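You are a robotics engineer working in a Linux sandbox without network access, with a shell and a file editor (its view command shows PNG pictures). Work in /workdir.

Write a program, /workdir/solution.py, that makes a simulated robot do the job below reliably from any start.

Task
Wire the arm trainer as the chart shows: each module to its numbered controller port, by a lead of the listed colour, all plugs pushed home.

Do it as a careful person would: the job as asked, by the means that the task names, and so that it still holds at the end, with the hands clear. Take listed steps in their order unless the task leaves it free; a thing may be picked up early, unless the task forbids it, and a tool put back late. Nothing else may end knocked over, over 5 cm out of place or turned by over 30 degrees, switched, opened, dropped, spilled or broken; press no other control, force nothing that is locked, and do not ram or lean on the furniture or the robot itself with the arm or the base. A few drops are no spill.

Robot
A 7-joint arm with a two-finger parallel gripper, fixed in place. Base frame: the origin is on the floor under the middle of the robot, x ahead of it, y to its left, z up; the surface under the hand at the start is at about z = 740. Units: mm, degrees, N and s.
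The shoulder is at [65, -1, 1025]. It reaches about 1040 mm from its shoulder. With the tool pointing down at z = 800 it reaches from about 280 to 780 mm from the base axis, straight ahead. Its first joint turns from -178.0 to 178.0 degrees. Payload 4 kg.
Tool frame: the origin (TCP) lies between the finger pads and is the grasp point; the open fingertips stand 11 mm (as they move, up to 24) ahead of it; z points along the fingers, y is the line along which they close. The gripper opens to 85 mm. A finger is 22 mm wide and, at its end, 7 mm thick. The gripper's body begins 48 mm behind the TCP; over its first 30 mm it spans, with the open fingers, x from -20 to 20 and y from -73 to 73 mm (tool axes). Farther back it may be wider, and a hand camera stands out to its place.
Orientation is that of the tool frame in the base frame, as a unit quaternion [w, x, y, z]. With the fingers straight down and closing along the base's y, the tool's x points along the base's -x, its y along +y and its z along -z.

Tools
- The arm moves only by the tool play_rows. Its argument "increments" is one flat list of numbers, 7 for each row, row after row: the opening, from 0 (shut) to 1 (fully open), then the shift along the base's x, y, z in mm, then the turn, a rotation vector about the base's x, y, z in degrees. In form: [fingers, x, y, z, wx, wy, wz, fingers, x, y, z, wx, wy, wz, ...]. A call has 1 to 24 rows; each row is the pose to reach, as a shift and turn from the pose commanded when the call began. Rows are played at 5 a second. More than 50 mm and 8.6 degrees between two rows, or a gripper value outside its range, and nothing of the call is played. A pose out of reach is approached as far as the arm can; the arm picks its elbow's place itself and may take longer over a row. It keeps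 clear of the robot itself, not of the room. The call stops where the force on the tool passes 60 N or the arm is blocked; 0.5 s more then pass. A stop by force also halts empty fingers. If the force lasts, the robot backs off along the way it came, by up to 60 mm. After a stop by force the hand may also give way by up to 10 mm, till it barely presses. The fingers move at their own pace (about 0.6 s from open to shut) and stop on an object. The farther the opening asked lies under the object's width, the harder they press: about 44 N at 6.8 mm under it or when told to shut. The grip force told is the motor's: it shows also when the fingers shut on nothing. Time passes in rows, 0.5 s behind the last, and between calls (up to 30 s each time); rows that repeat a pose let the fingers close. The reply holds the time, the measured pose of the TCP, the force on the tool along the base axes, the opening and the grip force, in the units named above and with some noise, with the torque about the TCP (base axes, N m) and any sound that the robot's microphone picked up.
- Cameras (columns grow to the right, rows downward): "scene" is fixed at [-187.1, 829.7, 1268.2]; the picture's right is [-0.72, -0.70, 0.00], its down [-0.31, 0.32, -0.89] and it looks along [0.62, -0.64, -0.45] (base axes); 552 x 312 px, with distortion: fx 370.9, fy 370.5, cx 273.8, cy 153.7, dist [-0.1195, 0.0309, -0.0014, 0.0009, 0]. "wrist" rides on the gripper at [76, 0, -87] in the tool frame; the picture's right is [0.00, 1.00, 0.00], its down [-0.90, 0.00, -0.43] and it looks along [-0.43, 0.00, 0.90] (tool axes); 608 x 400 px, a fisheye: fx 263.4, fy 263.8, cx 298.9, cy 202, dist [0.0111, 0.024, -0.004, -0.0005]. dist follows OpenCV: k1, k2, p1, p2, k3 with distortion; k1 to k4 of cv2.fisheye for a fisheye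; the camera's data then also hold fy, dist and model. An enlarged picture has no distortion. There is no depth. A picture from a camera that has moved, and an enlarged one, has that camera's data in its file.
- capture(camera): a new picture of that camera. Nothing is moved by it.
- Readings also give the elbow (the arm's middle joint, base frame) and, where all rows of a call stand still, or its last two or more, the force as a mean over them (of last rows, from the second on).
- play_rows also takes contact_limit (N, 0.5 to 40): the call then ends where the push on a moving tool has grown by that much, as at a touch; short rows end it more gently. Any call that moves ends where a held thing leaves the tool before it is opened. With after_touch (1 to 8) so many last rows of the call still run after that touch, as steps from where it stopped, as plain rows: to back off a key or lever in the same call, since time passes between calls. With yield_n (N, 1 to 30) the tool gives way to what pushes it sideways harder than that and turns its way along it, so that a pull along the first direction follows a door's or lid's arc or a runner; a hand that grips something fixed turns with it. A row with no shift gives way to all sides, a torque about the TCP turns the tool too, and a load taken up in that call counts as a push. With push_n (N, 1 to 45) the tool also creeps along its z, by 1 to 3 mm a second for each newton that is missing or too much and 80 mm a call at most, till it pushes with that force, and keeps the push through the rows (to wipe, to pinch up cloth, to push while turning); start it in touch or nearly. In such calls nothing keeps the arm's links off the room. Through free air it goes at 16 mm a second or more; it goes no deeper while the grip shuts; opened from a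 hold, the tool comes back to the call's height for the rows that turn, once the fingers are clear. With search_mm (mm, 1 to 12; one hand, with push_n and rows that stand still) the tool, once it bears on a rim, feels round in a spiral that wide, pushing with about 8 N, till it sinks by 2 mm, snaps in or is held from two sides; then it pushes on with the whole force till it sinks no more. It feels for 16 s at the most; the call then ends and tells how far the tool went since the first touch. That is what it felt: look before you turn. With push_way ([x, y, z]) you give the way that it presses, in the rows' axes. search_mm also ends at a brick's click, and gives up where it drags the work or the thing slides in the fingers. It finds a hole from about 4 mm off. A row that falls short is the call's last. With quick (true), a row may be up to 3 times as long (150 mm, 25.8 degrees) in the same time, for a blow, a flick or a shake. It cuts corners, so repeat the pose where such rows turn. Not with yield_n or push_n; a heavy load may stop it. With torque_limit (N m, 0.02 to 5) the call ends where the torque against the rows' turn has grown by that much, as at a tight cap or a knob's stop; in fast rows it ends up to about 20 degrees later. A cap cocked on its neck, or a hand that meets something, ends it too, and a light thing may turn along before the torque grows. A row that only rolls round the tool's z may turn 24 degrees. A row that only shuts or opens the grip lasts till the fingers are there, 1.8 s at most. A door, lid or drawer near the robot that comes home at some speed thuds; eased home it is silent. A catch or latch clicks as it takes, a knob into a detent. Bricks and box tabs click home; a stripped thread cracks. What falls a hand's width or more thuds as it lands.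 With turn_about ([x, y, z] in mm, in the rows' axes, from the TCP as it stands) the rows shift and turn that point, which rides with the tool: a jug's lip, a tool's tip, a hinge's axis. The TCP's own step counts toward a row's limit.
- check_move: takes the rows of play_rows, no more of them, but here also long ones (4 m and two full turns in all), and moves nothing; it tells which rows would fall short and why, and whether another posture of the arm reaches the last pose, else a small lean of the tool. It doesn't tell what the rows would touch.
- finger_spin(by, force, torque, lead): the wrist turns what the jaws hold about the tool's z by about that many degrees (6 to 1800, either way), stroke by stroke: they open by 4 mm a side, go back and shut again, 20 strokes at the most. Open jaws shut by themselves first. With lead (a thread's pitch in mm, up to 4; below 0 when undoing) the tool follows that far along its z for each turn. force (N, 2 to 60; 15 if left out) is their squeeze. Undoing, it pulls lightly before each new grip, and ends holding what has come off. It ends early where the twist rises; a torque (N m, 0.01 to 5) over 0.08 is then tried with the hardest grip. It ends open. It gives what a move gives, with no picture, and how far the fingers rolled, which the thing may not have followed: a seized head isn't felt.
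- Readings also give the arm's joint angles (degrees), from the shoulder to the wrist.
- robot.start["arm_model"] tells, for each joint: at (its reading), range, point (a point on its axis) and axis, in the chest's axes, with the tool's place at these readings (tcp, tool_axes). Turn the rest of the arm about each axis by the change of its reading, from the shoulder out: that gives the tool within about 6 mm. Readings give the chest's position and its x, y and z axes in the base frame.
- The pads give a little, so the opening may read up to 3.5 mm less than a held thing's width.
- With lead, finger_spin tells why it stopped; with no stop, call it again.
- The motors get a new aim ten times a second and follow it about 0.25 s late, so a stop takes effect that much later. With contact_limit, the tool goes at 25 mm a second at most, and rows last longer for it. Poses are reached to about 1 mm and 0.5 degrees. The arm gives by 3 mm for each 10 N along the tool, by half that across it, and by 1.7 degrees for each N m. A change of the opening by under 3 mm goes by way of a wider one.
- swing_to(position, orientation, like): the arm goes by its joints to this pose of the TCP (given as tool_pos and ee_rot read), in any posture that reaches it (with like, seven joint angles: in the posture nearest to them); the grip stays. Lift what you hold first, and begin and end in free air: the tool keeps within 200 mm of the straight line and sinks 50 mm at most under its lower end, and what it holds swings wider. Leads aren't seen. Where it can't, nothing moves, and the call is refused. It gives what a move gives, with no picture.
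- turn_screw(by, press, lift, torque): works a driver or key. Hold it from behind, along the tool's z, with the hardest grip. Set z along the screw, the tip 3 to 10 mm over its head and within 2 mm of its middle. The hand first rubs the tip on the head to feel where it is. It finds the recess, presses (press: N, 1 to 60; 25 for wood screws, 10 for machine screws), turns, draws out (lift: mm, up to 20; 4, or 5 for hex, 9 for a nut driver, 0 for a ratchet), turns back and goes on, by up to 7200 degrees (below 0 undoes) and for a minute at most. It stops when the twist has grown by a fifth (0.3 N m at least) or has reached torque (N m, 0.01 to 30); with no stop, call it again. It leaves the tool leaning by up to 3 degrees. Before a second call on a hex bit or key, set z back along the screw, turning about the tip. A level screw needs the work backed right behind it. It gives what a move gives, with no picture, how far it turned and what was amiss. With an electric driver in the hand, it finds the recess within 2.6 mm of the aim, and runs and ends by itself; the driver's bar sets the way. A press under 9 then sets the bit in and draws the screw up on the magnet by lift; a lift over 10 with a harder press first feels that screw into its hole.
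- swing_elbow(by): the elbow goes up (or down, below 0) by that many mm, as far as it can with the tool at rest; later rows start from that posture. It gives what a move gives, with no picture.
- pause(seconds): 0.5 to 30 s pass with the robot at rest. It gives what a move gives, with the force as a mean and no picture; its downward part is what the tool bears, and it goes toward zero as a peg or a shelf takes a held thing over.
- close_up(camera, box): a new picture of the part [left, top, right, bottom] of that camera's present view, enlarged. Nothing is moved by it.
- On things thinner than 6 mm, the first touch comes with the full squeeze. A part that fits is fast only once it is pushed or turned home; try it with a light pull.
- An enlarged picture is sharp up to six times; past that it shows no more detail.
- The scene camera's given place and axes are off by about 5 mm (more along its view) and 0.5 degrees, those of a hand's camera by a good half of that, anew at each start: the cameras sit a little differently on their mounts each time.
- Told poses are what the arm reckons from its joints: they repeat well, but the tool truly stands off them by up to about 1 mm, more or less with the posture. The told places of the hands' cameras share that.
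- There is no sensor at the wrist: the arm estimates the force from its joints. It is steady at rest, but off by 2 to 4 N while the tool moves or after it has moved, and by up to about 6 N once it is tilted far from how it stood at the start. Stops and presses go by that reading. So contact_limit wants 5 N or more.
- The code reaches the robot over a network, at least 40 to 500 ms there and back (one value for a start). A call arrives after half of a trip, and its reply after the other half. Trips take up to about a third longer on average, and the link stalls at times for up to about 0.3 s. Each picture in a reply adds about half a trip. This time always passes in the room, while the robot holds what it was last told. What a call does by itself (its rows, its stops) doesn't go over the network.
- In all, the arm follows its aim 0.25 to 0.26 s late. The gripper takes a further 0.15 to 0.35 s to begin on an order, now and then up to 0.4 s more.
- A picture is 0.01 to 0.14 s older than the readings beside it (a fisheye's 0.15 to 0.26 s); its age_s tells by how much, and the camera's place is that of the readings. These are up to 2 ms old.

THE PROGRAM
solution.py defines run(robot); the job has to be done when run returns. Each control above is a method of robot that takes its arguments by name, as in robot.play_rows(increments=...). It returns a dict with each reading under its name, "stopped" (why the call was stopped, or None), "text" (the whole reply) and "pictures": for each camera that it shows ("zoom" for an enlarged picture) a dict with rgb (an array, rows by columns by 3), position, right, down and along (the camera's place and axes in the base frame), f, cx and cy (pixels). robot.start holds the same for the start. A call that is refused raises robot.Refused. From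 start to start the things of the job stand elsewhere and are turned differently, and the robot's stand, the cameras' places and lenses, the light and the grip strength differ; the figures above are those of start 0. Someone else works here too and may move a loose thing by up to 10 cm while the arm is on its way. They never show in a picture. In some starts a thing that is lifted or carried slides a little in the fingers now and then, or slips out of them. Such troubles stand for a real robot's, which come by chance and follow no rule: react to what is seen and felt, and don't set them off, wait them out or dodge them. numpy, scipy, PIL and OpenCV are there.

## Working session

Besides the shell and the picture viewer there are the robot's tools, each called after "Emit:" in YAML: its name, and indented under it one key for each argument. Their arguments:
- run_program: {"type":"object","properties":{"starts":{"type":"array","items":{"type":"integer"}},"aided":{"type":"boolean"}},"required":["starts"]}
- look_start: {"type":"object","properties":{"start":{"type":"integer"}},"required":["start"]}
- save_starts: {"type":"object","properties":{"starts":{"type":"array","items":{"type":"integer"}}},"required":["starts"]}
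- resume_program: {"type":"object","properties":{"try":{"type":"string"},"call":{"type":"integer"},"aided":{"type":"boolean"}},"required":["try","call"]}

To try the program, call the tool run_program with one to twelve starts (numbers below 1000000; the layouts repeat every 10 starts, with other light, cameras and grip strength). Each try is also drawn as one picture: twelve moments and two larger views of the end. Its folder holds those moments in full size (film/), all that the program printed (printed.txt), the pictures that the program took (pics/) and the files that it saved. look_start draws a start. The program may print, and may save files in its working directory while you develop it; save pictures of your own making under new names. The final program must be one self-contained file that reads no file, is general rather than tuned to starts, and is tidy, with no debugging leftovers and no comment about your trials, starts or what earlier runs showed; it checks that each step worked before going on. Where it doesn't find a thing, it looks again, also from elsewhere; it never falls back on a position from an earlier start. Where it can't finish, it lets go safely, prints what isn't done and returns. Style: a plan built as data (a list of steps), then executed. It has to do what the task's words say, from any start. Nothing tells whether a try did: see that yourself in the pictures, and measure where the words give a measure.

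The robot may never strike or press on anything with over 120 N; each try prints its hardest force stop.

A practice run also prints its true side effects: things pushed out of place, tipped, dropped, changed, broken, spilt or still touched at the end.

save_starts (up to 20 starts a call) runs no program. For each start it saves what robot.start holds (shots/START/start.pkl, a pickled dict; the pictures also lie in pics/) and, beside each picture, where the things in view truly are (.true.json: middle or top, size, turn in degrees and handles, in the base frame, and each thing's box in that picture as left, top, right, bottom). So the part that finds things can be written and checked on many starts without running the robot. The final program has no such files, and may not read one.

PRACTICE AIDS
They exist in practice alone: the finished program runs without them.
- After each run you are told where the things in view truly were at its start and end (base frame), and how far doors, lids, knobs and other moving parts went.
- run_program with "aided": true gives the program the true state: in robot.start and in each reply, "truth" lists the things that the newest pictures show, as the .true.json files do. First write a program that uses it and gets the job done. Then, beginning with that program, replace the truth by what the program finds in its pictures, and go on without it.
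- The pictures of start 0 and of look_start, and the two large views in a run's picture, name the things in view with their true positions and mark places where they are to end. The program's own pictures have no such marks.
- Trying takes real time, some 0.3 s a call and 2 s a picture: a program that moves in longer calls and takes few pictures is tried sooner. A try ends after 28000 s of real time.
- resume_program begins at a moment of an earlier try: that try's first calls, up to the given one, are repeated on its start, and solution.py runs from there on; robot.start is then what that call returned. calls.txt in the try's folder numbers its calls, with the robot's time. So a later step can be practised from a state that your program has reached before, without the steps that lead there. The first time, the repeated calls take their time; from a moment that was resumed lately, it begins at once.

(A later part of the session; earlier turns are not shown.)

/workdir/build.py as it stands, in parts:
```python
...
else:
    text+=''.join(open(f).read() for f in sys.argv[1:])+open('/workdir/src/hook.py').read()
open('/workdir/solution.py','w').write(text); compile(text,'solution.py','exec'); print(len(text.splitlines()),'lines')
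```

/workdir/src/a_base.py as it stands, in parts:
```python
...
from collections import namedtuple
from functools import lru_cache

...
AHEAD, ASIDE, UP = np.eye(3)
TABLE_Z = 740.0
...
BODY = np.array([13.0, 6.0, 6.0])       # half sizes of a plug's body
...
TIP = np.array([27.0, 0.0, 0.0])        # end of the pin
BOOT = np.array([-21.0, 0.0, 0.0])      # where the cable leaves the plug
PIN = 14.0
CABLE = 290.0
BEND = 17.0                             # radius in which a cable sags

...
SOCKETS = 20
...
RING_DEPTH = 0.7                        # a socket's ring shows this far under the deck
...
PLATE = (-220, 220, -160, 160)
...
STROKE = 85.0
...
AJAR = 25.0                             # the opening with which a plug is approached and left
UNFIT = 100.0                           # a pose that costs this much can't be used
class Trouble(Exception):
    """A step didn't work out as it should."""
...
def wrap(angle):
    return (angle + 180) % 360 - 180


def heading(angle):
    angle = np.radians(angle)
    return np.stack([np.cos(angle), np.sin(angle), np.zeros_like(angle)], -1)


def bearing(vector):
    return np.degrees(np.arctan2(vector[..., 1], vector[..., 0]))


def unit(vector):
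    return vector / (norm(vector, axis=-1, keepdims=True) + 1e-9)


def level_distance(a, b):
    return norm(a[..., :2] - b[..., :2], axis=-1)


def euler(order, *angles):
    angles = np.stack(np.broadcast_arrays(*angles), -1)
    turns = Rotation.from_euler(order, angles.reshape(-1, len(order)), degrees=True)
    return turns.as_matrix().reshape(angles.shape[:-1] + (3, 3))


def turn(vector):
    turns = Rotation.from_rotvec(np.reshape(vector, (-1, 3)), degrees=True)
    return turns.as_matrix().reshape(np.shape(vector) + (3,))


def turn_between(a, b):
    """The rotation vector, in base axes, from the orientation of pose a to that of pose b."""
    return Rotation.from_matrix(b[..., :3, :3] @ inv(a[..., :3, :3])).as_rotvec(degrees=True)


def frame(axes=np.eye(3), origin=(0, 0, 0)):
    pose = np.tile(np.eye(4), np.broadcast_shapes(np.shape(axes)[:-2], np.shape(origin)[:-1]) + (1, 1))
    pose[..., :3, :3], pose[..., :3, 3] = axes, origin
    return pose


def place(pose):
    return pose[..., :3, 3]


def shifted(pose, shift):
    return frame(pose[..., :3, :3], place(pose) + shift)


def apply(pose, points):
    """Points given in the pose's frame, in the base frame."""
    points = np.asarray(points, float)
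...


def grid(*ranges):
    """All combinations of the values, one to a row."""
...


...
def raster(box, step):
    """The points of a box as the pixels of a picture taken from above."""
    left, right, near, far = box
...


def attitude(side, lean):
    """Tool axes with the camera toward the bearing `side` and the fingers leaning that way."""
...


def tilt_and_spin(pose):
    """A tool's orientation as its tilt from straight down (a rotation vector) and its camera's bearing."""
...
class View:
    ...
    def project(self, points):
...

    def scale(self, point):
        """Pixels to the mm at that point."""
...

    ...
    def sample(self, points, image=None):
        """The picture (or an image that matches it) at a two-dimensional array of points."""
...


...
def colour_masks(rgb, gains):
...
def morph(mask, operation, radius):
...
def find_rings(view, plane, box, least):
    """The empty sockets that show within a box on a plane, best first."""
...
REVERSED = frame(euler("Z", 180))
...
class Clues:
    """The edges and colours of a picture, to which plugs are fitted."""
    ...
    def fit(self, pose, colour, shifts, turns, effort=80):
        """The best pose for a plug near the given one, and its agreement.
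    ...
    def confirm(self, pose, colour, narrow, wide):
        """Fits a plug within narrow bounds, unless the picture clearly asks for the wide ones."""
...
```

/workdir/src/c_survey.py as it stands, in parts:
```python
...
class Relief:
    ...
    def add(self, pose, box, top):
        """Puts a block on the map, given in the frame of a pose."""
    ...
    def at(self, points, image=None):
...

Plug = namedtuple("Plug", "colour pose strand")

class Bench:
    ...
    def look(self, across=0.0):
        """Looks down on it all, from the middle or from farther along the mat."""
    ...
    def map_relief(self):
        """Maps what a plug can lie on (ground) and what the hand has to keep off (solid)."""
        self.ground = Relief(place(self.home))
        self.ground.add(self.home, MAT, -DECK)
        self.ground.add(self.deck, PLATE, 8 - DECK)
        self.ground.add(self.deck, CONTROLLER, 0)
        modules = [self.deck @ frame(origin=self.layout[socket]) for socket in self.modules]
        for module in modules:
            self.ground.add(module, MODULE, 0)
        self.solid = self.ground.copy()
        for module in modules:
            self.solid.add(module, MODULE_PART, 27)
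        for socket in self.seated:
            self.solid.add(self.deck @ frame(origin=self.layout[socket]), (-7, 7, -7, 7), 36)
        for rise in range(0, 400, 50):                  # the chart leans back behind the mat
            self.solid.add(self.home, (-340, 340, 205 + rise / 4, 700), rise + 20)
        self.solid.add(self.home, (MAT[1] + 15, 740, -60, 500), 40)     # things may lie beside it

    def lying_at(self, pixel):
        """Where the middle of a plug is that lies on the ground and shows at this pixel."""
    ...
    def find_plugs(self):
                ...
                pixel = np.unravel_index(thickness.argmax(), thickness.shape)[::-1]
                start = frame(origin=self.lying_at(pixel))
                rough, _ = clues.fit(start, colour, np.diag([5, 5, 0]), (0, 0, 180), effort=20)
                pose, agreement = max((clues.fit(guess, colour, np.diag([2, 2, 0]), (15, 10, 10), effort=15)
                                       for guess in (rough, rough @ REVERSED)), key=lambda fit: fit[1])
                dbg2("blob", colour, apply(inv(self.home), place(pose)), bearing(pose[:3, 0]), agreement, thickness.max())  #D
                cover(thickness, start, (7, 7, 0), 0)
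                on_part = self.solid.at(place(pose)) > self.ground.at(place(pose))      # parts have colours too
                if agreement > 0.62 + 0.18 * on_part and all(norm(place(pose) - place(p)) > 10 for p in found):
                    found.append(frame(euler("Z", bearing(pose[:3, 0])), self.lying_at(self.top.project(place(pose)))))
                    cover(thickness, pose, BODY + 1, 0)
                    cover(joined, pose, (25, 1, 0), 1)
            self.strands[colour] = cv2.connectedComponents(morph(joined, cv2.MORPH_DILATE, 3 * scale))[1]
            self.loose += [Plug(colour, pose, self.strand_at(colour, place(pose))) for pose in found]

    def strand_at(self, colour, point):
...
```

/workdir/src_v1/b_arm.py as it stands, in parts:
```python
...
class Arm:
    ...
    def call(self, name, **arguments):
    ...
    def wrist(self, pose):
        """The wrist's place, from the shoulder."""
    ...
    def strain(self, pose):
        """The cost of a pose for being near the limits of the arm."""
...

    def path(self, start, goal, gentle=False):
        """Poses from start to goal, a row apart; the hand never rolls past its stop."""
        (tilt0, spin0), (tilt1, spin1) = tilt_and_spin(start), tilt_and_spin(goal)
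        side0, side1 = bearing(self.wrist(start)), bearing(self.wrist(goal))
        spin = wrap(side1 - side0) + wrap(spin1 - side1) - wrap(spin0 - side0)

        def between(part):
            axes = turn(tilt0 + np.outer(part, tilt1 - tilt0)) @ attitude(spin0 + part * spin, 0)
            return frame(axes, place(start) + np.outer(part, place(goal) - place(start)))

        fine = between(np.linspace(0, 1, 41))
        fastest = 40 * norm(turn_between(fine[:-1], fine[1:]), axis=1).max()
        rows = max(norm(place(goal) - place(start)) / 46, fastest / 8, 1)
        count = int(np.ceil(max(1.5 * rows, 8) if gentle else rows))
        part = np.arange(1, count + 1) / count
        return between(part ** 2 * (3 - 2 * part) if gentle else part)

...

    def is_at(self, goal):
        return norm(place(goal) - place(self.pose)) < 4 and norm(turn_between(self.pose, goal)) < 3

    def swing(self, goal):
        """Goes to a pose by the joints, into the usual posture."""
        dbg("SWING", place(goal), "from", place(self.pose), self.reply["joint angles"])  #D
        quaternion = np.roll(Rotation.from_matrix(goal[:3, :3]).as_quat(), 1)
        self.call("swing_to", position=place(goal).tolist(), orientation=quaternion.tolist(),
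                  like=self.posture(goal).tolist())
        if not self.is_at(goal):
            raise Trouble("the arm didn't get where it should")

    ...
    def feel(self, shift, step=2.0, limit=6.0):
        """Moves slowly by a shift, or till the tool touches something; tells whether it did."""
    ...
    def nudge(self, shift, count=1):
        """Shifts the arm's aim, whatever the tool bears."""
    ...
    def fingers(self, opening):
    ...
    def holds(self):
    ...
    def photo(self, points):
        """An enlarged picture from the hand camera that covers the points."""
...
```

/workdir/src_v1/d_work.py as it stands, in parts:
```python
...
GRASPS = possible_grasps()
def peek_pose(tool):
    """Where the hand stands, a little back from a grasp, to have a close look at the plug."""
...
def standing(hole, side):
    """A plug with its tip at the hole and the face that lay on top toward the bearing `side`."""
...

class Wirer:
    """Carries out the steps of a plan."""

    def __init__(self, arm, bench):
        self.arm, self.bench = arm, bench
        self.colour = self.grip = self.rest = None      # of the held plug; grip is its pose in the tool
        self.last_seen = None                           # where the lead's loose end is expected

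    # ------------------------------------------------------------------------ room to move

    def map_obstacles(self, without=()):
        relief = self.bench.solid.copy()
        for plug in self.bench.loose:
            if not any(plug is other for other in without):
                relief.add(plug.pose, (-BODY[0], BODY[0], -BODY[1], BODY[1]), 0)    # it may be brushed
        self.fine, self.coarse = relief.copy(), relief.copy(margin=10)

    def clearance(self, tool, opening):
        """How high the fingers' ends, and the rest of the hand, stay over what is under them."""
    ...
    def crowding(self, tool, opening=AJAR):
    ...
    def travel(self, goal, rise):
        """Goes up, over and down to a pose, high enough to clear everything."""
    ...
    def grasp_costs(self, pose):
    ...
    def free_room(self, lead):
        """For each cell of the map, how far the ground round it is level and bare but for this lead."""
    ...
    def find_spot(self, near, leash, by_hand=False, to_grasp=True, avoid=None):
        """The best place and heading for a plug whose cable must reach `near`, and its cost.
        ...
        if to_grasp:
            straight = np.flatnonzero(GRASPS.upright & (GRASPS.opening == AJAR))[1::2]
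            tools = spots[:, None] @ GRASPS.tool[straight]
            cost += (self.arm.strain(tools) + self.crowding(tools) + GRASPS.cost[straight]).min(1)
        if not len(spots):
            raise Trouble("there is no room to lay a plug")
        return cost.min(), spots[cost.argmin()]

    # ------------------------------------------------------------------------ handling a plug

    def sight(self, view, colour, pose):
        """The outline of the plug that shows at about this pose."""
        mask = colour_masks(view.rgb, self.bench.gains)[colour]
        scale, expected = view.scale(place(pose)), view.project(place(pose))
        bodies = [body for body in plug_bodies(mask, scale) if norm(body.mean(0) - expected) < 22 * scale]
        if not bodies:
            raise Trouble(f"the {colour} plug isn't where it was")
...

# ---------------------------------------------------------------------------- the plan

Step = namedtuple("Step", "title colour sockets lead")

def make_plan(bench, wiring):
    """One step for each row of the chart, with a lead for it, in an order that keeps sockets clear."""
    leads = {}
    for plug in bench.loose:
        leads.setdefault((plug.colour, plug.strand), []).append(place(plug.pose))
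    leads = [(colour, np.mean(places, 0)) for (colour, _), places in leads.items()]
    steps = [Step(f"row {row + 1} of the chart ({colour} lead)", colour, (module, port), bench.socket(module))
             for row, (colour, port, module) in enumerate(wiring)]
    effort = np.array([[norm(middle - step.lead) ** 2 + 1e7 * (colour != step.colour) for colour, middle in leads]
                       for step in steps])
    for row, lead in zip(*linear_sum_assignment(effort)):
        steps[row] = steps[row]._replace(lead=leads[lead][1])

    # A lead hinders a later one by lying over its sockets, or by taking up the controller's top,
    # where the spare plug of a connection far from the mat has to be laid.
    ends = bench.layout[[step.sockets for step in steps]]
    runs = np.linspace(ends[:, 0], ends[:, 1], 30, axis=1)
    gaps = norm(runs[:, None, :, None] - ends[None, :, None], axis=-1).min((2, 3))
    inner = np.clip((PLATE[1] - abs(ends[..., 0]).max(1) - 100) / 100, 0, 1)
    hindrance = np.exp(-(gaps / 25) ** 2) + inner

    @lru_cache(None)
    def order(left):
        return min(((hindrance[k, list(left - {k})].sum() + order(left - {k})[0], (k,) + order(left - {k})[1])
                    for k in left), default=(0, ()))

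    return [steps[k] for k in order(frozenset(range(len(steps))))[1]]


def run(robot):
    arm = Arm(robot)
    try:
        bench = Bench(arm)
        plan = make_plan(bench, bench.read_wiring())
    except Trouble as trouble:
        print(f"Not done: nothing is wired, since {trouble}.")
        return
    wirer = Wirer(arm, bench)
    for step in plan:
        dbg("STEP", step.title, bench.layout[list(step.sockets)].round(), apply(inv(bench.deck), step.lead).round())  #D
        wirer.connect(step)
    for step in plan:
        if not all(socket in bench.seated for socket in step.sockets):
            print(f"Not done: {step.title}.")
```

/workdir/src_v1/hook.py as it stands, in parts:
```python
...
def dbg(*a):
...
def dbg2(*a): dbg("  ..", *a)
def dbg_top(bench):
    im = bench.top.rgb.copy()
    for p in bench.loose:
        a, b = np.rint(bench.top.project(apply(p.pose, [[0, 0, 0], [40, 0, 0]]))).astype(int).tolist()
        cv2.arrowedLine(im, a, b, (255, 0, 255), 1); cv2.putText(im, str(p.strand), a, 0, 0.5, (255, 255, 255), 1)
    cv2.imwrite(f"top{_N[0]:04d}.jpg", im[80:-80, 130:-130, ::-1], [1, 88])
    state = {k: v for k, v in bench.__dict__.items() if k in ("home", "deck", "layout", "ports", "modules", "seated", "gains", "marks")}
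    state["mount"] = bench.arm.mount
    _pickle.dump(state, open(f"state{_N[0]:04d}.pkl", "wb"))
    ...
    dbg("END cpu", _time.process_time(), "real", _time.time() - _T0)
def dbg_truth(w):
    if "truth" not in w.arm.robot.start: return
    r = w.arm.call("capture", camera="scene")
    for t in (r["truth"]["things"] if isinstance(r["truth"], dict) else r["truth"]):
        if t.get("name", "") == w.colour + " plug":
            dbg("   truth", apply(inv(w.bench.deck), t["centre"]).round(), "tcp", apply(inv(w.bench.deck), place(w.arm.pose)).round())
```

View /workdir/v/a.png

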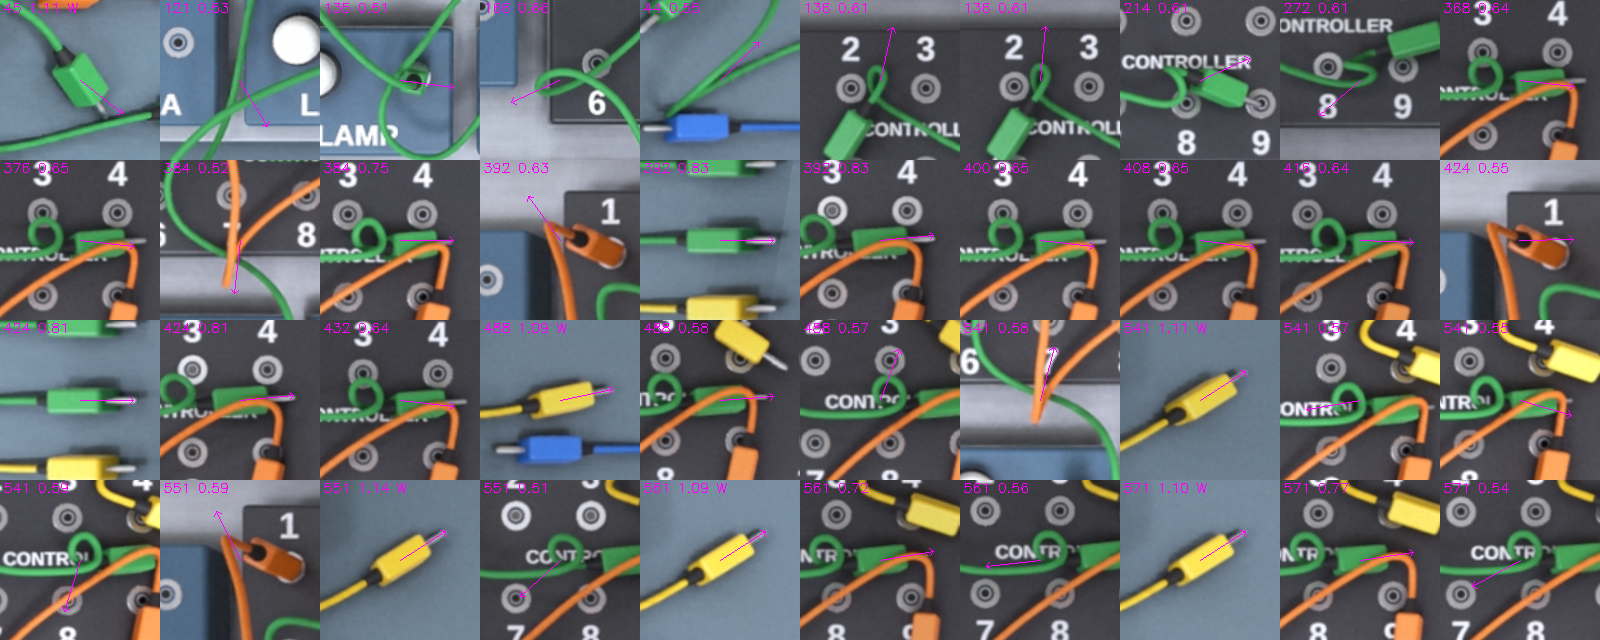

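```bash
cd /workdir; python - <<'E'
s=open('src/c_survey.py').read()
s=s.replace('Plug = namedtuple("Plug", "colour pose strand")','Plug = namedtuple("Plug", "colour pose strand agreement", defaults=(0, 1))')
s=s.replace('''                if agreement > 0.62 + 0.18 * on_part and all(norm(place(pose) - place(p)) > 10 for p in found):
                    found.append(frame(euler("Z", bearing(pose[:3, 0])), self.lying_at(self.top.project(place(pose)))))
''','''                if agreement > 0.6 + 0.28 * on_part and all(norm(place(pose) - place(p)) > 10 for p, _ in found):
                    middle = self.lying_at(self.top.project(place(pose)))
                    found.append((frame(euler("Z", bearing(pose[:3, 0])), middle), agreement))
''')
s=s.replace("self.loose += [Plug(colour, pose, self.strand_at(colour, place(pose))) for pose in found]","self.loose += [Plug(colour, pose, self.strand_at(colour, place(pose)), agreement)\n                           for pose, agreement in found]")
s=s.replace('''        for socket in self.seated:
            self.solid.add(self.deck @ frame(origin=self.layout[socket]), (-7, 7, -7, 7), 36)
''','''        for socket in self.seated:
            self.solid.add(self.deck @ frame(origin=self.layout[socket]), (-7, 7, -7, 7), PLUG_HEIGHT)
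''')
open('src/c_survey.py','w').write(s)

s=open('src/a_base.py').read()
s=s.replace("CABLE = 290.0\n","PLUG_HEIGHT = 36.0                      # of a seated plug\nCABLE = 285.0\n")
open('src/a_base.py','w').write(s)

s=open('src/b_arm.py').read()
i=s.index("    def path(self"); j=s.index("    def is_at")
s=s[:i]+'''    def path(self, start, goal, least=0):
        """Poses from start to goal, a row apart; the hand never rolls past its stop.

        With a least number of rows it sets off and arrives so softly that a hanging lead hardly swings.
        """
        (tilt0, spin0), (tilt1, spin1) = tilt_and_spin(start), tilt_and_spin(goal)
        side0, side1 = bearing(self.wrist(start)), bearing(self.wrist(goal))
        spin = wrap(side1 - side0) + wrap(spin1 - side1) - wrap(spin0 - side0)

        def between(part):
            axes = turn(tilt0 + np.outer(part, tilt1 - tilt0)) @ attitude(spin0 + part * spin, 0)
            return frame(axes, place(start) + np.outer(part, place(goal) - place(start)))

        fine = between(np.linspace(0, 1, 41))
        fastest = 40 * norm(turn_between(fine[:-1], fine[1:]), axis=1).max()
        rows = max(norm(place(goal) - place(start)) / 46, fastest / 8, 1)
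        count = int(np.ceil(max(1.9 * rows, least) if least else rows))
        part = np.arange(1, count + 1) / count
        return between(part ** 3 * (10 - 15 * part + 6 * part ** 2) if least else part)

    def play(self, rows, **options):
        rows = [float(x) for row in rows for x in (self.asked / STROKE, *row)]
        return self.call("play_rows", increments=rows, **options)

    def move(self, *goals, least=0):
        """Goes through the poses in free air and comes to rest at the last."""
        poses = [self.pose]
        for goal in goals:
            poses += list(self.path(poses[-1], goal, least))
        poses = np.array(poses[1:] + poses[-1:])
        for first in range(0, len(poses), 24):
            part = poses[first:first + 24]
            if norm(place(part[0]) - place(self.pose)) > 50 or norm(turn_between(self.pose, part[0])) > 8.6:
                break
            reply = self.play(np.hstack([place(part) - place(self.pose), turn_between(self.pose, part)]))
            if reply["stopped"]:
                raise Trouble(f"a move was stopped: {reply['stopped']}")
        if not self.is_at(goals[-1]):
            self.swing(goals[-1])

    def glide(self, goal, least=23):
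        """Goes to a pose softly, in stages that one call each can play."""
        whole = self.path(self.pose, goal)
        stages = int(np.ceil(len(whole) / 11))
        for stage in range(1, stages + 1):
            self.move(whole[len(whole) * stage // stages - 1], least=least)

'''+s[j:]
s=s.replace('''        dbg("SWING", place(goal), "from", place(self.pose), self.reply["joint angles"])  #D
''','''        dbg("SWING", place(goal), "from", place(self.pose), self.reply["joint angles"])  #D
        if min(goal[2, 3], self.pose[2, 3]) < TABLE_Z + 190:       # too low for so loose a way
            raise Trouble("the arm didn't get where it should")
''')
open('src/b_arm.py','w').write(s)

s=open('src/d_work.py').read()
i=s.index("class Wirer:"); j=s.index("    # ------------------------------------------------------------------------ room to move")
s=s[:i]+'''class Wirer:
    """Carries out the steps of a plan."""

    def __init__(self, arm, bench, plan):
        self.arm, self.bench = arm, bench
        self.ends = {step: list(step.ends) for step in plan}    # where each lead's plugs were last, loose ones first
        self.colour = self.grip = None      # of the held plug; grip is its pose in the tool
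        self.tether = None                  # where the other end of the held lead is
        self.tools = {}                     # socket: the tool's pose, on the deck, that seated its plug

'''+s[j:]
i=s.index("    # ------------------------------------------------------------------------ handling a plug")
s=s[:i]+'''    # ------------------------------------------------------------------------ picking up and laying down

    def look_closely(self, plug):
        """A lying plug's pose; it may be propped up, or lie higher or lower than it seemed."""
        middle = place(plug.pose)
        clues = Clues(self.arm.photo(middle + grid((-34, 34), (-34, 34), (0,))), self.bench.gains, middle)
        flat = np.diag([3, 3, 0]), (0, 0, 8)
        free = np.array([2.5 * AHEAD, 2.5 * ASIDE, 8 * unit(middle - place(self.bench.top.pose))]), (22, 15, 10)
        pose, agreement = clues.confirm(plug.pose, plug.colour, flat, free)
        if agreement < 0.9:
            pose, agreement = max((pose, agreement), clues.confirm(plug.pose @ REVERSED, plug.colour, flat, free),
                                  key=lambda fit: fit[1])
        if agreement < 0.7:
            raise Trouble(f"the {plug.colour} plug isn't where it was")
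        return frame(euler("ZY", bearing(pose[:3, 0]), -np.degrees(np.arcsin(pose[2, 0]))), place(pose))

    def pick(self, plug):
        """Grips a plug and lifts it a little; tells whether it can be stood upright in this grip."""
        arm = self.arm
        self.map_obstacles(without=[plug])
        choice = self.grasp_costs(plug.pose).argmin()
        arm.asked = GRASPS.opening[choice]
        self.travel(peek_pose(plug.pose @ GRASPS.tool[choice]), 40)
        pose = self.look_closely(plug)
        costs = self.grasp_costs(pose)
        costs[choice] -= 3
        if costs.min() >= UNFIT + 45:
            raise Trouble(f"the fingers can't get at the {plug.colour} plug")
        changed, choice = costs.argmin() != choice, costs.argmin()
        tool = pose @ GRASPS.tool[choice]
        dbg("pick", plug.colour, apply(inv(self.bench.deck), place(pose)), "head", wrap(bearing(pose[:3, 0]) - bearing(self.bench.deck[:3, 0])), "grasp", choice, costs[choice], arm.strain(tool), *self.clearance(tool, GRASPS.opening[choice]), "pitch", -np.degrees(np.arcsin(pose[2, 0])))  #D
        arm.asked = GRASPS.opening[choice]
        if changed:
            self.travel(shifted(tool, 16 * UP), 40)
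        else:
            arm.move(shifted(tool, 35 * UP), shifted(tool, 16 * UP))
        arm.feel(place(tool) - place(arm.pose), step=4)
        if arm.pose[2, 3] - tool[2, 3] > 6:
            raise Trouble("the fingers landed on something")
        self.close_on(plug.colour, pose, GRASPS.opening[choice])
        if GRASPS.upright[choice]:
            self.check_grip(self.photo_of_held(), 1.5)
        arm.move(shifted(arm.pose, 60 * UP))
        return GRASPS.upright[choice]

    def close_on(self, colour, pose, opening):
        """Shuts the fingers on a plug; if they catch a cable too, once more a little higher."""
        arm = self.arm
        for rise in (4, 0):
            arm.fingers(0)
            if abs(arm.reply["opening"] - 2 * BODY[1]) < 1.5:
                grip = inv(arm.pose) @ pose
                pin, side = unit(grip[:3, 0] * [1, 0, 1]), np.sign(grip[1, 1]) * ASIDE      # the pads have squared it
                self.grip = frame(np.column_stack([pin, side, np.cross(pin, side)]), place(grip) * [1, 0, 1])
                self.colour = colour
                return
            dbg("OPENING", arm.reply["opening"])  #D
            arm.fingers(opening)
            arm.nudge(rise * UP)
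        raise Trouble("the fingers didn't close on the plug alone")

    def photo_of_held(self):
        """A picture of the held plug and of what lies just ahead of its pin."""
        return self.arm.photo(apply(self.arm.pose @ self.grip, grid((-28, 64), (-26, 26), (-12, 12))))

    def check_grip(self, view, doubt):
        """Finds how the plug sits in the fingers; it may have slid or turned."""
        pose = self.arm.pose @ self.grip
        axes = pose[:3, :3].T
        pose, agreement = Clues(view, self.bench.gains, place(pose)).confirm(
            pose, self.colour, (axes * [[doubt], [0.7], [0.3]], (0.7, 0.5 * doubt, 0.5)),
            (axes * [[4], [0.7], [3]], (0.7, 13, 0.5)))
        if agreement < 0.55:
            raise Trouble(f"the {self.colour} plug isn't made out in the fingers")
        self.grip = inv(self.arm.pose) @ pose
        dbg("held tip", apply(self.grip, TIP), "angle", np.degrees(np.arctan2(self.grip[0, 0], self.grip[2, 0])), agreement)  #D

    def hanging(self, tip, side, lean):
        """The tool's pose at which the lead's free plug hangs with its tip at this point."""
        axes = attitude(side, lean)
        out = -axes @ self.grip[:3, 0]
        rise = np.arcsin(out[..., 2:])
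        drop = CABLE + TIP[0] - BOOT[0] - BEND * (rise + np.pi / 2 - np.cos(rise))
        offset = axes @ apply(self.grip, BOOT) + BEND * (1 + np.sin(rise)) * heading(bearing(out)) - drop * UP
        return frame(axes, tip - offset)

    def hang_over(self, tips, then=None):
        """Poses with one attitude that hang the free plug at each of these points in turn.

        The cable should leave the hand level or downward, and the hand turn little, also toward `then`.
        """
        side, lean = grid(np.arange(0, 360, 10), (0, 15, 30, 45, 60)).T
        poses = np.array([self.hanging(tip, side, lean) for tip in tips])
        cost = (self.arm.strain(poses).max(0) + self.crowding(poses[-1])
                + 12 * np.maximum(-(poses[0] @ self.grip)[:, 2, 0], 0)
                + norm(turn_between(self.arm.pose, poses[0]), axis=-1) / 20)
        if then is not None:
            cost += abs(wrap(side - tilt_and_spin(then)[1])) / 10
        return poses[:, cost.argmin()]

    def lay(self, tip_now, spot, then):
        """Lifts the lead till its other plug hangs free, and lays that one down at the spot."""
        arm, ahead, high = self.arm, spot[:3, 0], self.bench.deck[2, 3] + 75
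        dbg("lay at", apply(inv(self.bench.deck), place(spot)), "head", wrap(bearing(spot[:3, 0]) - bearing(self.bench.deck[:3, 0])))  #D
        slack, lifted = self.hang_over([tip_now - 45 * UP, [*tip_now[:2], high]])
        arm.move(slack)
        arm.move(lifted, least=10)
        dbg_truth(self, "lifted", [*tip_now[:2], high])  #D
        tip = apply(spot, TIP) - BODY[2] * UP
        above = tip + 12 * (ahead + UP)
        over, low, leaning, laid = self.hang_over(
            [[*above[:2], high], above, tip - 18 * ahead - 14 * UP, tip - 115 * (ahead + UP)], then)
        arm.glide(over)
        dbg_truth(self, "over", [*above[:2], high])  #D
        arm.move(low, least=6)
        dbg_truth(self, "low", above)  #D
        arm.move(leaning, laid, least=6)
        dbg_truth(self, "laid", tip)  #D
        self.tether = place(spot)

    def put_down(self, spot):
        """Puts the held plug down at the spot."""
        tool = spot @ inv(self.grip)
        dbg("put at", apply(inv(self.bench.deck), place(spot)), "head", wrap(bearing(spot[:3, 0]) - bearing(self.bench.deck[:3, 0])))  #D
        self.travel(shifted(tool, 14 * UP), 50)
        self.arm.feel(-13 * UP, step=4)
        self.arm.fingers(AJAR)
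        self.grip = None
        self.arm.move(shifted(self.arm.pose, 110 * UP))

    # ------------------------------------------------------------------------ plugging in

    def over(self, point, side, height):
        """The tool's pose that holds the plug upright with its tip so high over a point."""
        return standing(point + height * UP, side) @ inv(self.grip)

    def best_side(self, socket, other_end):
        """The bearing from which the hand best brings the plug to a socket; the cable leaves on the far side."""
        hole, sides = self.bench.socket(socket), np.arange(0, 360, 10)
        seated = self.over(hole, sides, -PIN)
        cost = (np.maximum(self.arm.strain(seated), self.arm.strain(shifted(seated, 80 * UP)))
                + self.crowding(seated) + wrap(sides - bearing(hole - other_end)) ** 2 / 900)
        dbg("side", sides[cost.argmin()], "want", bearing(hole - other_end), cost.min())  #D
        return sides[cost.argmin()] if cost.min() < UNFIT + 36 else None

    def best_loop(self, anchor, socket):
        """Where the spare length of a lead should come to lie, so that it keeps off the empty sockets."""
        bench = self.bench
        start, end = bench.socket(anchor), bench.socket(socket)
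        ways, length = heading(np.arange(0, 360, 10)), max(CABLE - 60, norm(end - start) + 5)
        reach = (length ** 2 - norm(end - start) ** 2) / (2 * (length - ways @ (end - start)))
        bends = start + reach[:, None] * ways
        route = np.concatenate([np.linspace(start, bends, 20), np.linspace(bends, end, 20)])
        empty = np.array([bench.socket(k) for k in range(SOCKETS) if k != socket and k not in bench.seated] + [-end])
        gaps = level_distance(route[:, :, None], empty).min(0)
        outside = np.clip(abs(apply(inv(bench.deck), bends)) - [PLATE[1], PLATE[3], 0], 0, None)
        cost = np.exp(-(gaps / 35) ** 2).sum(1) + outside.sum(1) / 100
        return ways, bends, cost

    def route_to(self, anchor, socket):
        """Draws the lead out the way its spare length should lie; gives the side to plug it in from."""
        ways, bends, cost = self.best_loop(anchor, socket)
        for k in np.argsort(cost)[:12]:
            side = self.best_side(socket, bends[k])
            if side is None:
                return None
            far = self.over(self.bench.socket(anchor) + 205 * ways[k], side, 55)
            if self.arm.strain(far) + self.crowding(far) < 25:
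                dbg("loop", apply(inv(self.bench.deck), bends[k]), cost[k], cost.min())  #D
                self.travel(far, 0)
                break
        return side

    def depth(self, hole):
        return hole[2] - apply(self.arm.pose @ self.grip, TIP)[2]

    def sweep_clear(self, view, hole, side):
        """Pushes a cable that lies at the hole aside with the pin; tells whether there was one."""
        points = hole + 2 * UP + raster((-9, 9, -9, 9), 0.5)
        cable = morph(sum(colour_masks(view.rgb, self.bench.gains).values()), cv2.MORPH_OPEN, view.scale(hole))
        shadowed = np.zeros_like(cable)
        held = view.project(apply(self.arm.pose @ self.grip, grid((-1, 1), (-1, 1), (-1, 1)) * (BODY + 1)))
        cv2.fillConvexPoly(shadowed, cv2.convexHull(held.astype(np.int32)), 1)
        covered = points[(view.sample(points, cable * (1 - shadowed)) > 0) & (level_distance(points, hole) < 9)]
        if len(covered) < 40:
            return False
        middle = covered.mean(0)
        away = np.linalg.svd(covered - middle, full_matrices=False)[2][1]
        away *= np.sign(away @ (middle - hole) + 1e-6)
        start = hole + away * (away @ (middle - hole) - 8)
        dbg("SWEEP", len(covered), euler("Z", side).T @ (middle - hole), euler("Z", side).T @ away)  #D
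        self.arm.move(self.over(start, side, 14), self.over(start, side, 5))
        self.arm.feel(-3.7 * UP)
        self.arm.feel(hole + 24 * away - start, step=4, limit=5)
        self.arm.feel(-8 * away, step=4, limit=8)
        self.arm.move(shifted(self.arm.pose, 13 * UP), self.over(hole, side, 14))
        return True

    def insert(self, socket, side):
        """Pushes the held plug home into a socket and lets it go."""
        arm, bench = self.arm, self.bench
        hole, sweeps = bench.socket(socket), 0
        self.travel(self.over(hole, side, 14), 45)
        for offset in ((0, 0), (2.6, 0), (-2.6, 0), (0, 0), (5.2, 0), (-5.2, 0), (0, 2.4), (0, -2.4)):
            while True:
                view = self.photo_of_held()
                self.check_grip(view, 0.7)
                if self.crowding(self.over(hole, side, -PIN)) >= UNFIT:
                    raise Trouble("the plug has slid too far in the fingers")
                if sweeps >= 5 or not self.sweep_clear(view, hole, side):
                    break
                sweeps += 1
                if sweeps == 2:
                    break
            rings = find_rings(view, frame(origin=hole - RING_DEPTH * UP), (-18, 18, -18, 18), 0.6)
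            dbg("ring", socket, bench.layout[socket].round(), [(euler("Z", side).T @ (r - hole)).round(2).tolist() for r in rings])  #D
            aim = (rings[0] + RING_DEPTH * UP if rings else hole) + euler("Z", side) @ [*offset, 0]
            arm.move(self.over(aim, side, 11), self.over(aim, side, 3.5))
            arm.feel(-15 * UP, step=1.5)
            dbg("depth", self.depth(hole), "offset", offset, "off", euler("Z", side).T @ (apply(arm.pose @ self.grip, TIP) - aim))  #D
            if self.depth(hole) > 4.5 and self.push_home(hole):
                dbg("home", euler("Z", side).T @ (apply(arm.pose @ self.grip, TIP) - aim))  #D
                bench.seated[socket] = Plug(self.colour, inv(bench.deck) @ standing(hole - PIN * UP, side))
                self.tools[socket] = inv(bench.deck) @ arm.pose
                arm.fingers(AJAR)
                self.grip = None
                back = shifted(arm.pose, -45 * arm.pose[:3, 2])
                arm.move(back, shifted(back, 70 * UP))
                return
            self.draw_out(hole)
            arm.move(self.over(hole, side, 14))
        raise Trouble("the plug doesn't go in")

    def push_home(self, hole):
        """Pushes the entered plug on till it snaps in; the arm is left bearing nothing."""
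        aimed, snapped = self.depth(hole), False
        for target in (PIN + 5, PIN + 8, PIN + 11):     # the arm gives way, so these set the force
            before = self.depth(hole)
            snapped = "snap" in self.arm.nudge((aimed - target) * UP, 4)["text"]
            aimed = target
            dbg("push", snapped, self.depth(hole), self.arm.reply["force"])  #D
            if snapped or self.depth(hole) < min(before + 1, PIN - 5):
                break
        self.arm.nudge((aimed - self.depth(hole)) * UP, 2)
        return snapped

    def draw_out(self, hole):
        """Draws the held plug straight up till its pin is free."""
        for _ in range(3):
            if self.depth(hole) > -3:
                self.arm.feel((self.depth(hole) + 6) * UP, step=3, limit=25)
        if self.depth(hole) > -1:
            raise Trouble("the plug sticks in the socket")

    def unplug(self, socket):
        """Takes a seated plug out again, gripping it as it was put in."""
        arm, bench = self.arm, self.bench
        tool, plug = bench.deck @ self.tools[socket], bench.seated[socket]
        self.map_obstacles()
        arm.asked = AJAR
        self.travel(shifted(tool, -45 * tool[:3, 2]), 50)
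        arm.move(shifted(tool, -25 * tool[:3, 2]))
        if arm.feel(place(tool) - place(arm.pose), step=4):
            raise Trouble("the fingers landed on something")
        self.close_on(plug.colour, bench.deck @ plug.pose, AJAR)
        self.draw_out(bench.socket(socket))
        del bench.seated[socket]
        bench.map_relief()
        self.tether = bench.socket(socket)
        arm.move(shifted(arm.pose, 50 * UP))
        self.check_grip(self.photo_of_held(), 1.5)

    # ------------------------------------------------------------------------ one lead

    def open_sockets(self, step):
        return [socket for socket in step.sockets if socket not in self.bench.seated]

    def loose_ends(self, step):
        """The loose plugs of this step's lead; each plug belongs to the lead that was last nearest."""
        plugs = [plug for plug in self.bench.loose if plug.colour == step.colour]
        wanted = [(other, k) for other in self.ends if other.colour == step.colour
                  for k in range(len(self.open_sockets(other)))]
        doubt = np.reshape([np.sqrt(level_distance(place(plug.pose), self.ends[other][k]))
                            + 60 * max(0, 0.85 - plug.agreement) for other, k in wanted for plug in plugs],
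                           (len(wanted), len(plugs)))
        found = []
        for row, column in zip(*linear_sum_assignment(doubt)):
            other, k = wanted[row]
            self.ends[other][k] = place(plugs[column].pose)
            found += [plugs[column]] * (other == step)
        return found

    def grasp_cost(self, plug):
        self.map_obstacles(without=[plug])
        return self.grasp_costs(plug.pose).min() + 200 * max(0, 0.85 - plug.agreement)

    def advance(self, step, afresh):
        """Does the next thing for a lead: seats one of its plugs, or lays it where that can be done.

        afresh: a plug that is already seated is taken out, to lift the lead from where it can't be got at.
        """
        bench = self.bench
        anchor = next((socket for socket in step.sockets if socket in bench.seated), None)
        lead = sorted(self.loose_ends(step), key=self.grasp_cost)
        if anchor is not None and afresh:
            self.unplug(anchor)
            anchor, upright, mates = None, True, lead
        elif lead:
            mates = lead[1:]
            self.tether = place(lead[-1].pose) if anchor is None else bench.socket(anchor)
            upright = self.pick(lead[0])
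        else:
            raise Trouble(f"no {step.colour} plug is to be seen")
        self.map_obstacles(without=lead)
        self.free_room(lead)
        if anchor is not None:
            self.finish(step, anchor, upright)
        else:
            tip = apply(mates[0].pose, 0.6 * TIP) if mates else self.tether
            if not (upright and self.begin(step, tip)):
                self.lay_out(step, tip)

    def begin(self, step, tip):
        """Lays the free plug within reach of a socket and seats the held one there, if that can be done."""
        options = [(*self.find_spot(self.bench.socket(socket), 225), socket) for socket in step.sockets]
        dbg("spots", [(round(float(o[0]), 1), self.bench.layout[o[2]].round().tolist()) for o in options])  #D
        for _, spot, socket in sorted(options, key=lambda option: option[0]):
            side = self.best_side(socket, apply(spot, 4 * BOOT))
            if side is not None:
                self.ends[step] = [place(spot), self.bench.socket(socket)]
                self.lay(tip, spot, self.over(self.bench.socket(socket), side, 0))
                self.insert(socket, side)
                return True
        return False

    def finish(self, step, anchor, upright):
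        """Seats the lead's second plug, or else puts it where it can be gripped for that."""
        socket, = self.open_sockets(step)
        side = self.route_to(anchor, socket) if upright else None
        if side is not None:
            self.insert(socket, side)
        else:
            _, spot = self.find_spot(self.tether, 240, by_hand=True)
            self.ends[step][0] = place(spot)
            self.put_down(spot)

    def lay_out(self, step, tip):
        """Lays the whole lead down so that one of its plugs can be gripped from behind."""
        options = []
        for by_hand in (True, False):                   # either plug may be that one
            cost, good = self.find_spot(place(self.bench.deck), 450, by_hand)
            more, spare = self.find_spot(place(good), 235, not by_hand, to_grasp=False, avoid=place(good))
            options.append((cost + 0.5 * more, *((spare, good) if by_hand else (good, spare))))
        dbg("options", [round(float(o[0]), 1) for o in options])  #D
        _, for_hanging, for_held = min(options, key=lambda option: option[0])
        self.ends[step] = [place(for_hanging), place(for_held)]
        self.lay(tip, for_hanging, for_held @ inv(self.grip))
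        self.put_down(for_held)

    def let_go(self):
        """Frees the hand after trouble and raises it; a plug that it holds is put down nearby."""
        arm = self.arm
        try:
            if self.grip is not None and arm.holds() and not arm.feel(25 * UP, step=5, limit=15):
                self.put_down(self.find_spot(self.tether, 240, by_hand=True)[1])
        except Trouble as trouble:
            dbg("TROUBLE in letting go", trouble)  #D
            arm.feel(max(arm.pose[2, 3] - self.bench.deck[2, 3] - 30, 1) * -UP, step=5)
        self.grip = None
        arm.fingers(AJAR)
        arm.move(shifted(arm.pose, max(0, self.bench.deck[2, 3] + 160 - arm.pose[2, 3]) * UP))

    def connect(self, step):
        """Works at a step till both of its plugs are seen to sit, or it has gone wrong too often."""
        setbacks = 0
        for _ in range(12):
            if not self.open_sockets(step):
                return
            try:
                self.advance(step, afresh=setbacks % 4 == 3)
                setbacks += setbacks % 4 == 3
                self.bench.look()
            except Trouble as trouble:
                dbg("TROUBLE", trouble)  #D
                setbacks += 1
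                with suppress(Trouble):
                    self.let_go()
                with suppress(Trouble):
                    self.bench.look((0, 0, -130, 130)[setbacks % 4])


'''+s[s.index("# ---------------------------------------------------------------------------- the plan"):]
i=s.index("Step = namedtuple"); j=s.index("    # A lead hinders")
s=s[:i]+'''Step = namedtuple("Step", "title colour sockets ends")


def make_plan(bench, wiring):
    """One step for each row of the chart, with a lead for it, in an order that keeps sockets clear."""
    leads = {}
    for plug in bench.loose:
        if plug.agreement > 0.78:
            leads.setdefault((plug.colour, plug.strand), []).append(tuple(place(plug.pose)))
    leads = [(colour, (places[0], places[-1])) for (colour, _), places in leads.items()]
    effort = np.array([[norm(np.mean(ends, 0) - bench.socket(module)) ** 2 + 1e7 * (colour != wanted)
                        for colour, ends in leads] for wanted, _, module in wiring])
    chosen = dict(zip(*linear_sum_assignment(effort)))
    steps = [Step(f"row {row + 1} of the chart ({colour} lead)", colour, (module, port), leads[chosen[row]][1])
             for row, (colour, port, module) in enumerate(wiring)]

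'''+s[j:]
s=s.replace("wirer = Wirer(arm, bench)","wirer = Wirer(arm, bench, plan)").replace("apply(inv(bench.deck), step.lead).round()","apply(inv(bench.deck), step.ends).round()")
s=s.replace("self.ends = {step: list(step.ends) for step in plan}    # where each lead's plugs were last, loose ones first","self.ends = {step: np.array(step.ends) for step in plan}    # where its plugs were last; loose ones first")
s=s.replace("self.ends[step] = [place(spot), self.bench.socket(socket)]","self.ends[step][:] = place(spot), self.bench.socket(socket)").replace("self.ends[step] = [place(for_hanging), place(for_held)]","self.ends[step][:] = place(for_hanging), place(for_held)")
open('src/d_work.py','w').write(s)
s=open('src/a_base.py').read()
s=s.replace("from functools import lru_cache","from contextlib import suppress\nfrom functools import lru_cache")
open('src/a_base.py','w').write(s)

s=open('src/hook.py').read()
i=s.index("def dbg_truth")
s=s[:i]+'''def dbg_truth(w, stage, want):
    if "truth" not in w.arm.robot.start or w.colour not in ("orange", "yellow"): return
    out = []
    held = w.arm.pose @ w.grip; axes = euler("Z", bearing(-held[:3, 0]))
    for k in range(1 if stage == "laid" else 3):
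        r = w.arm.call("capture", camera="scene")
        ts = [t for t in r["truth"] if t["name"] == w.colour + " plug" and norm(t["centre"] - place(held)) > 25]
        if ts:
            t = min(ts, key=lambda t: norm(np.array(t["centre"]) - want))
            out += [(axes.T @ (np.array(t["centre"]) - want)).round(), t["tilt"]]
    dbg("   truth", stage, "rise", np.degrees(np.arcsin(-held[2, 0])), *out)
'''
s=s.replace('''def dbg_top(bench):''','''def dbg_top(bench):''')
open('src/hook.py','w').write(s)
E
cat > dev/first.py <<'E'
_mp = make_plan
def make_plan(bench, wiring):
    plan = _mp(bench, wiring)
    dbg("PLAN", [s.title[4:6] for s in plan])
    return plan[:4]
E
python build.py dev/first.py; python -m pyflakes solution.py 2>/dev/null | head; grep -n "travel(self" -A12 src/d_work.py | head -16
```

```text
1555 lines
68:    def travel(self, goal, rise):
69-        """Goes up, over and down to a pose, high enough to clear everything."""
70-        for height in range(rise, rise + 200, 20):
71-            over = shifted(goal, height * UP)
72-            up = shifted(self.arm.pose, max(0, over[2, 3] - self.arm.pose[2, 3]) * UP)
73-            pads, rest = self.clearance(self.arm.path(up, over), AJAR)
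74-            if pads.min() > 35 and rest.min() > 22:
75-                break
76-        self.arm.move(up, over, goal)
77-
78-    def grasp_costs(self, pose):
79-        tools = pose @ GRASPS.tool
80-        crowding = [self.crowding(tool, opening) for tool, opening in zip(tools, GRASPS.opening)]
--
331:        self.travel(self.over(hole, side, 14), 45)
332-        for offset in ((0, 0), (2.6, 0), (-2.6, 0), (0, 0), (5.2, 0), (-5.2, 0), (0, 2.4), (0, -2.4)):
```

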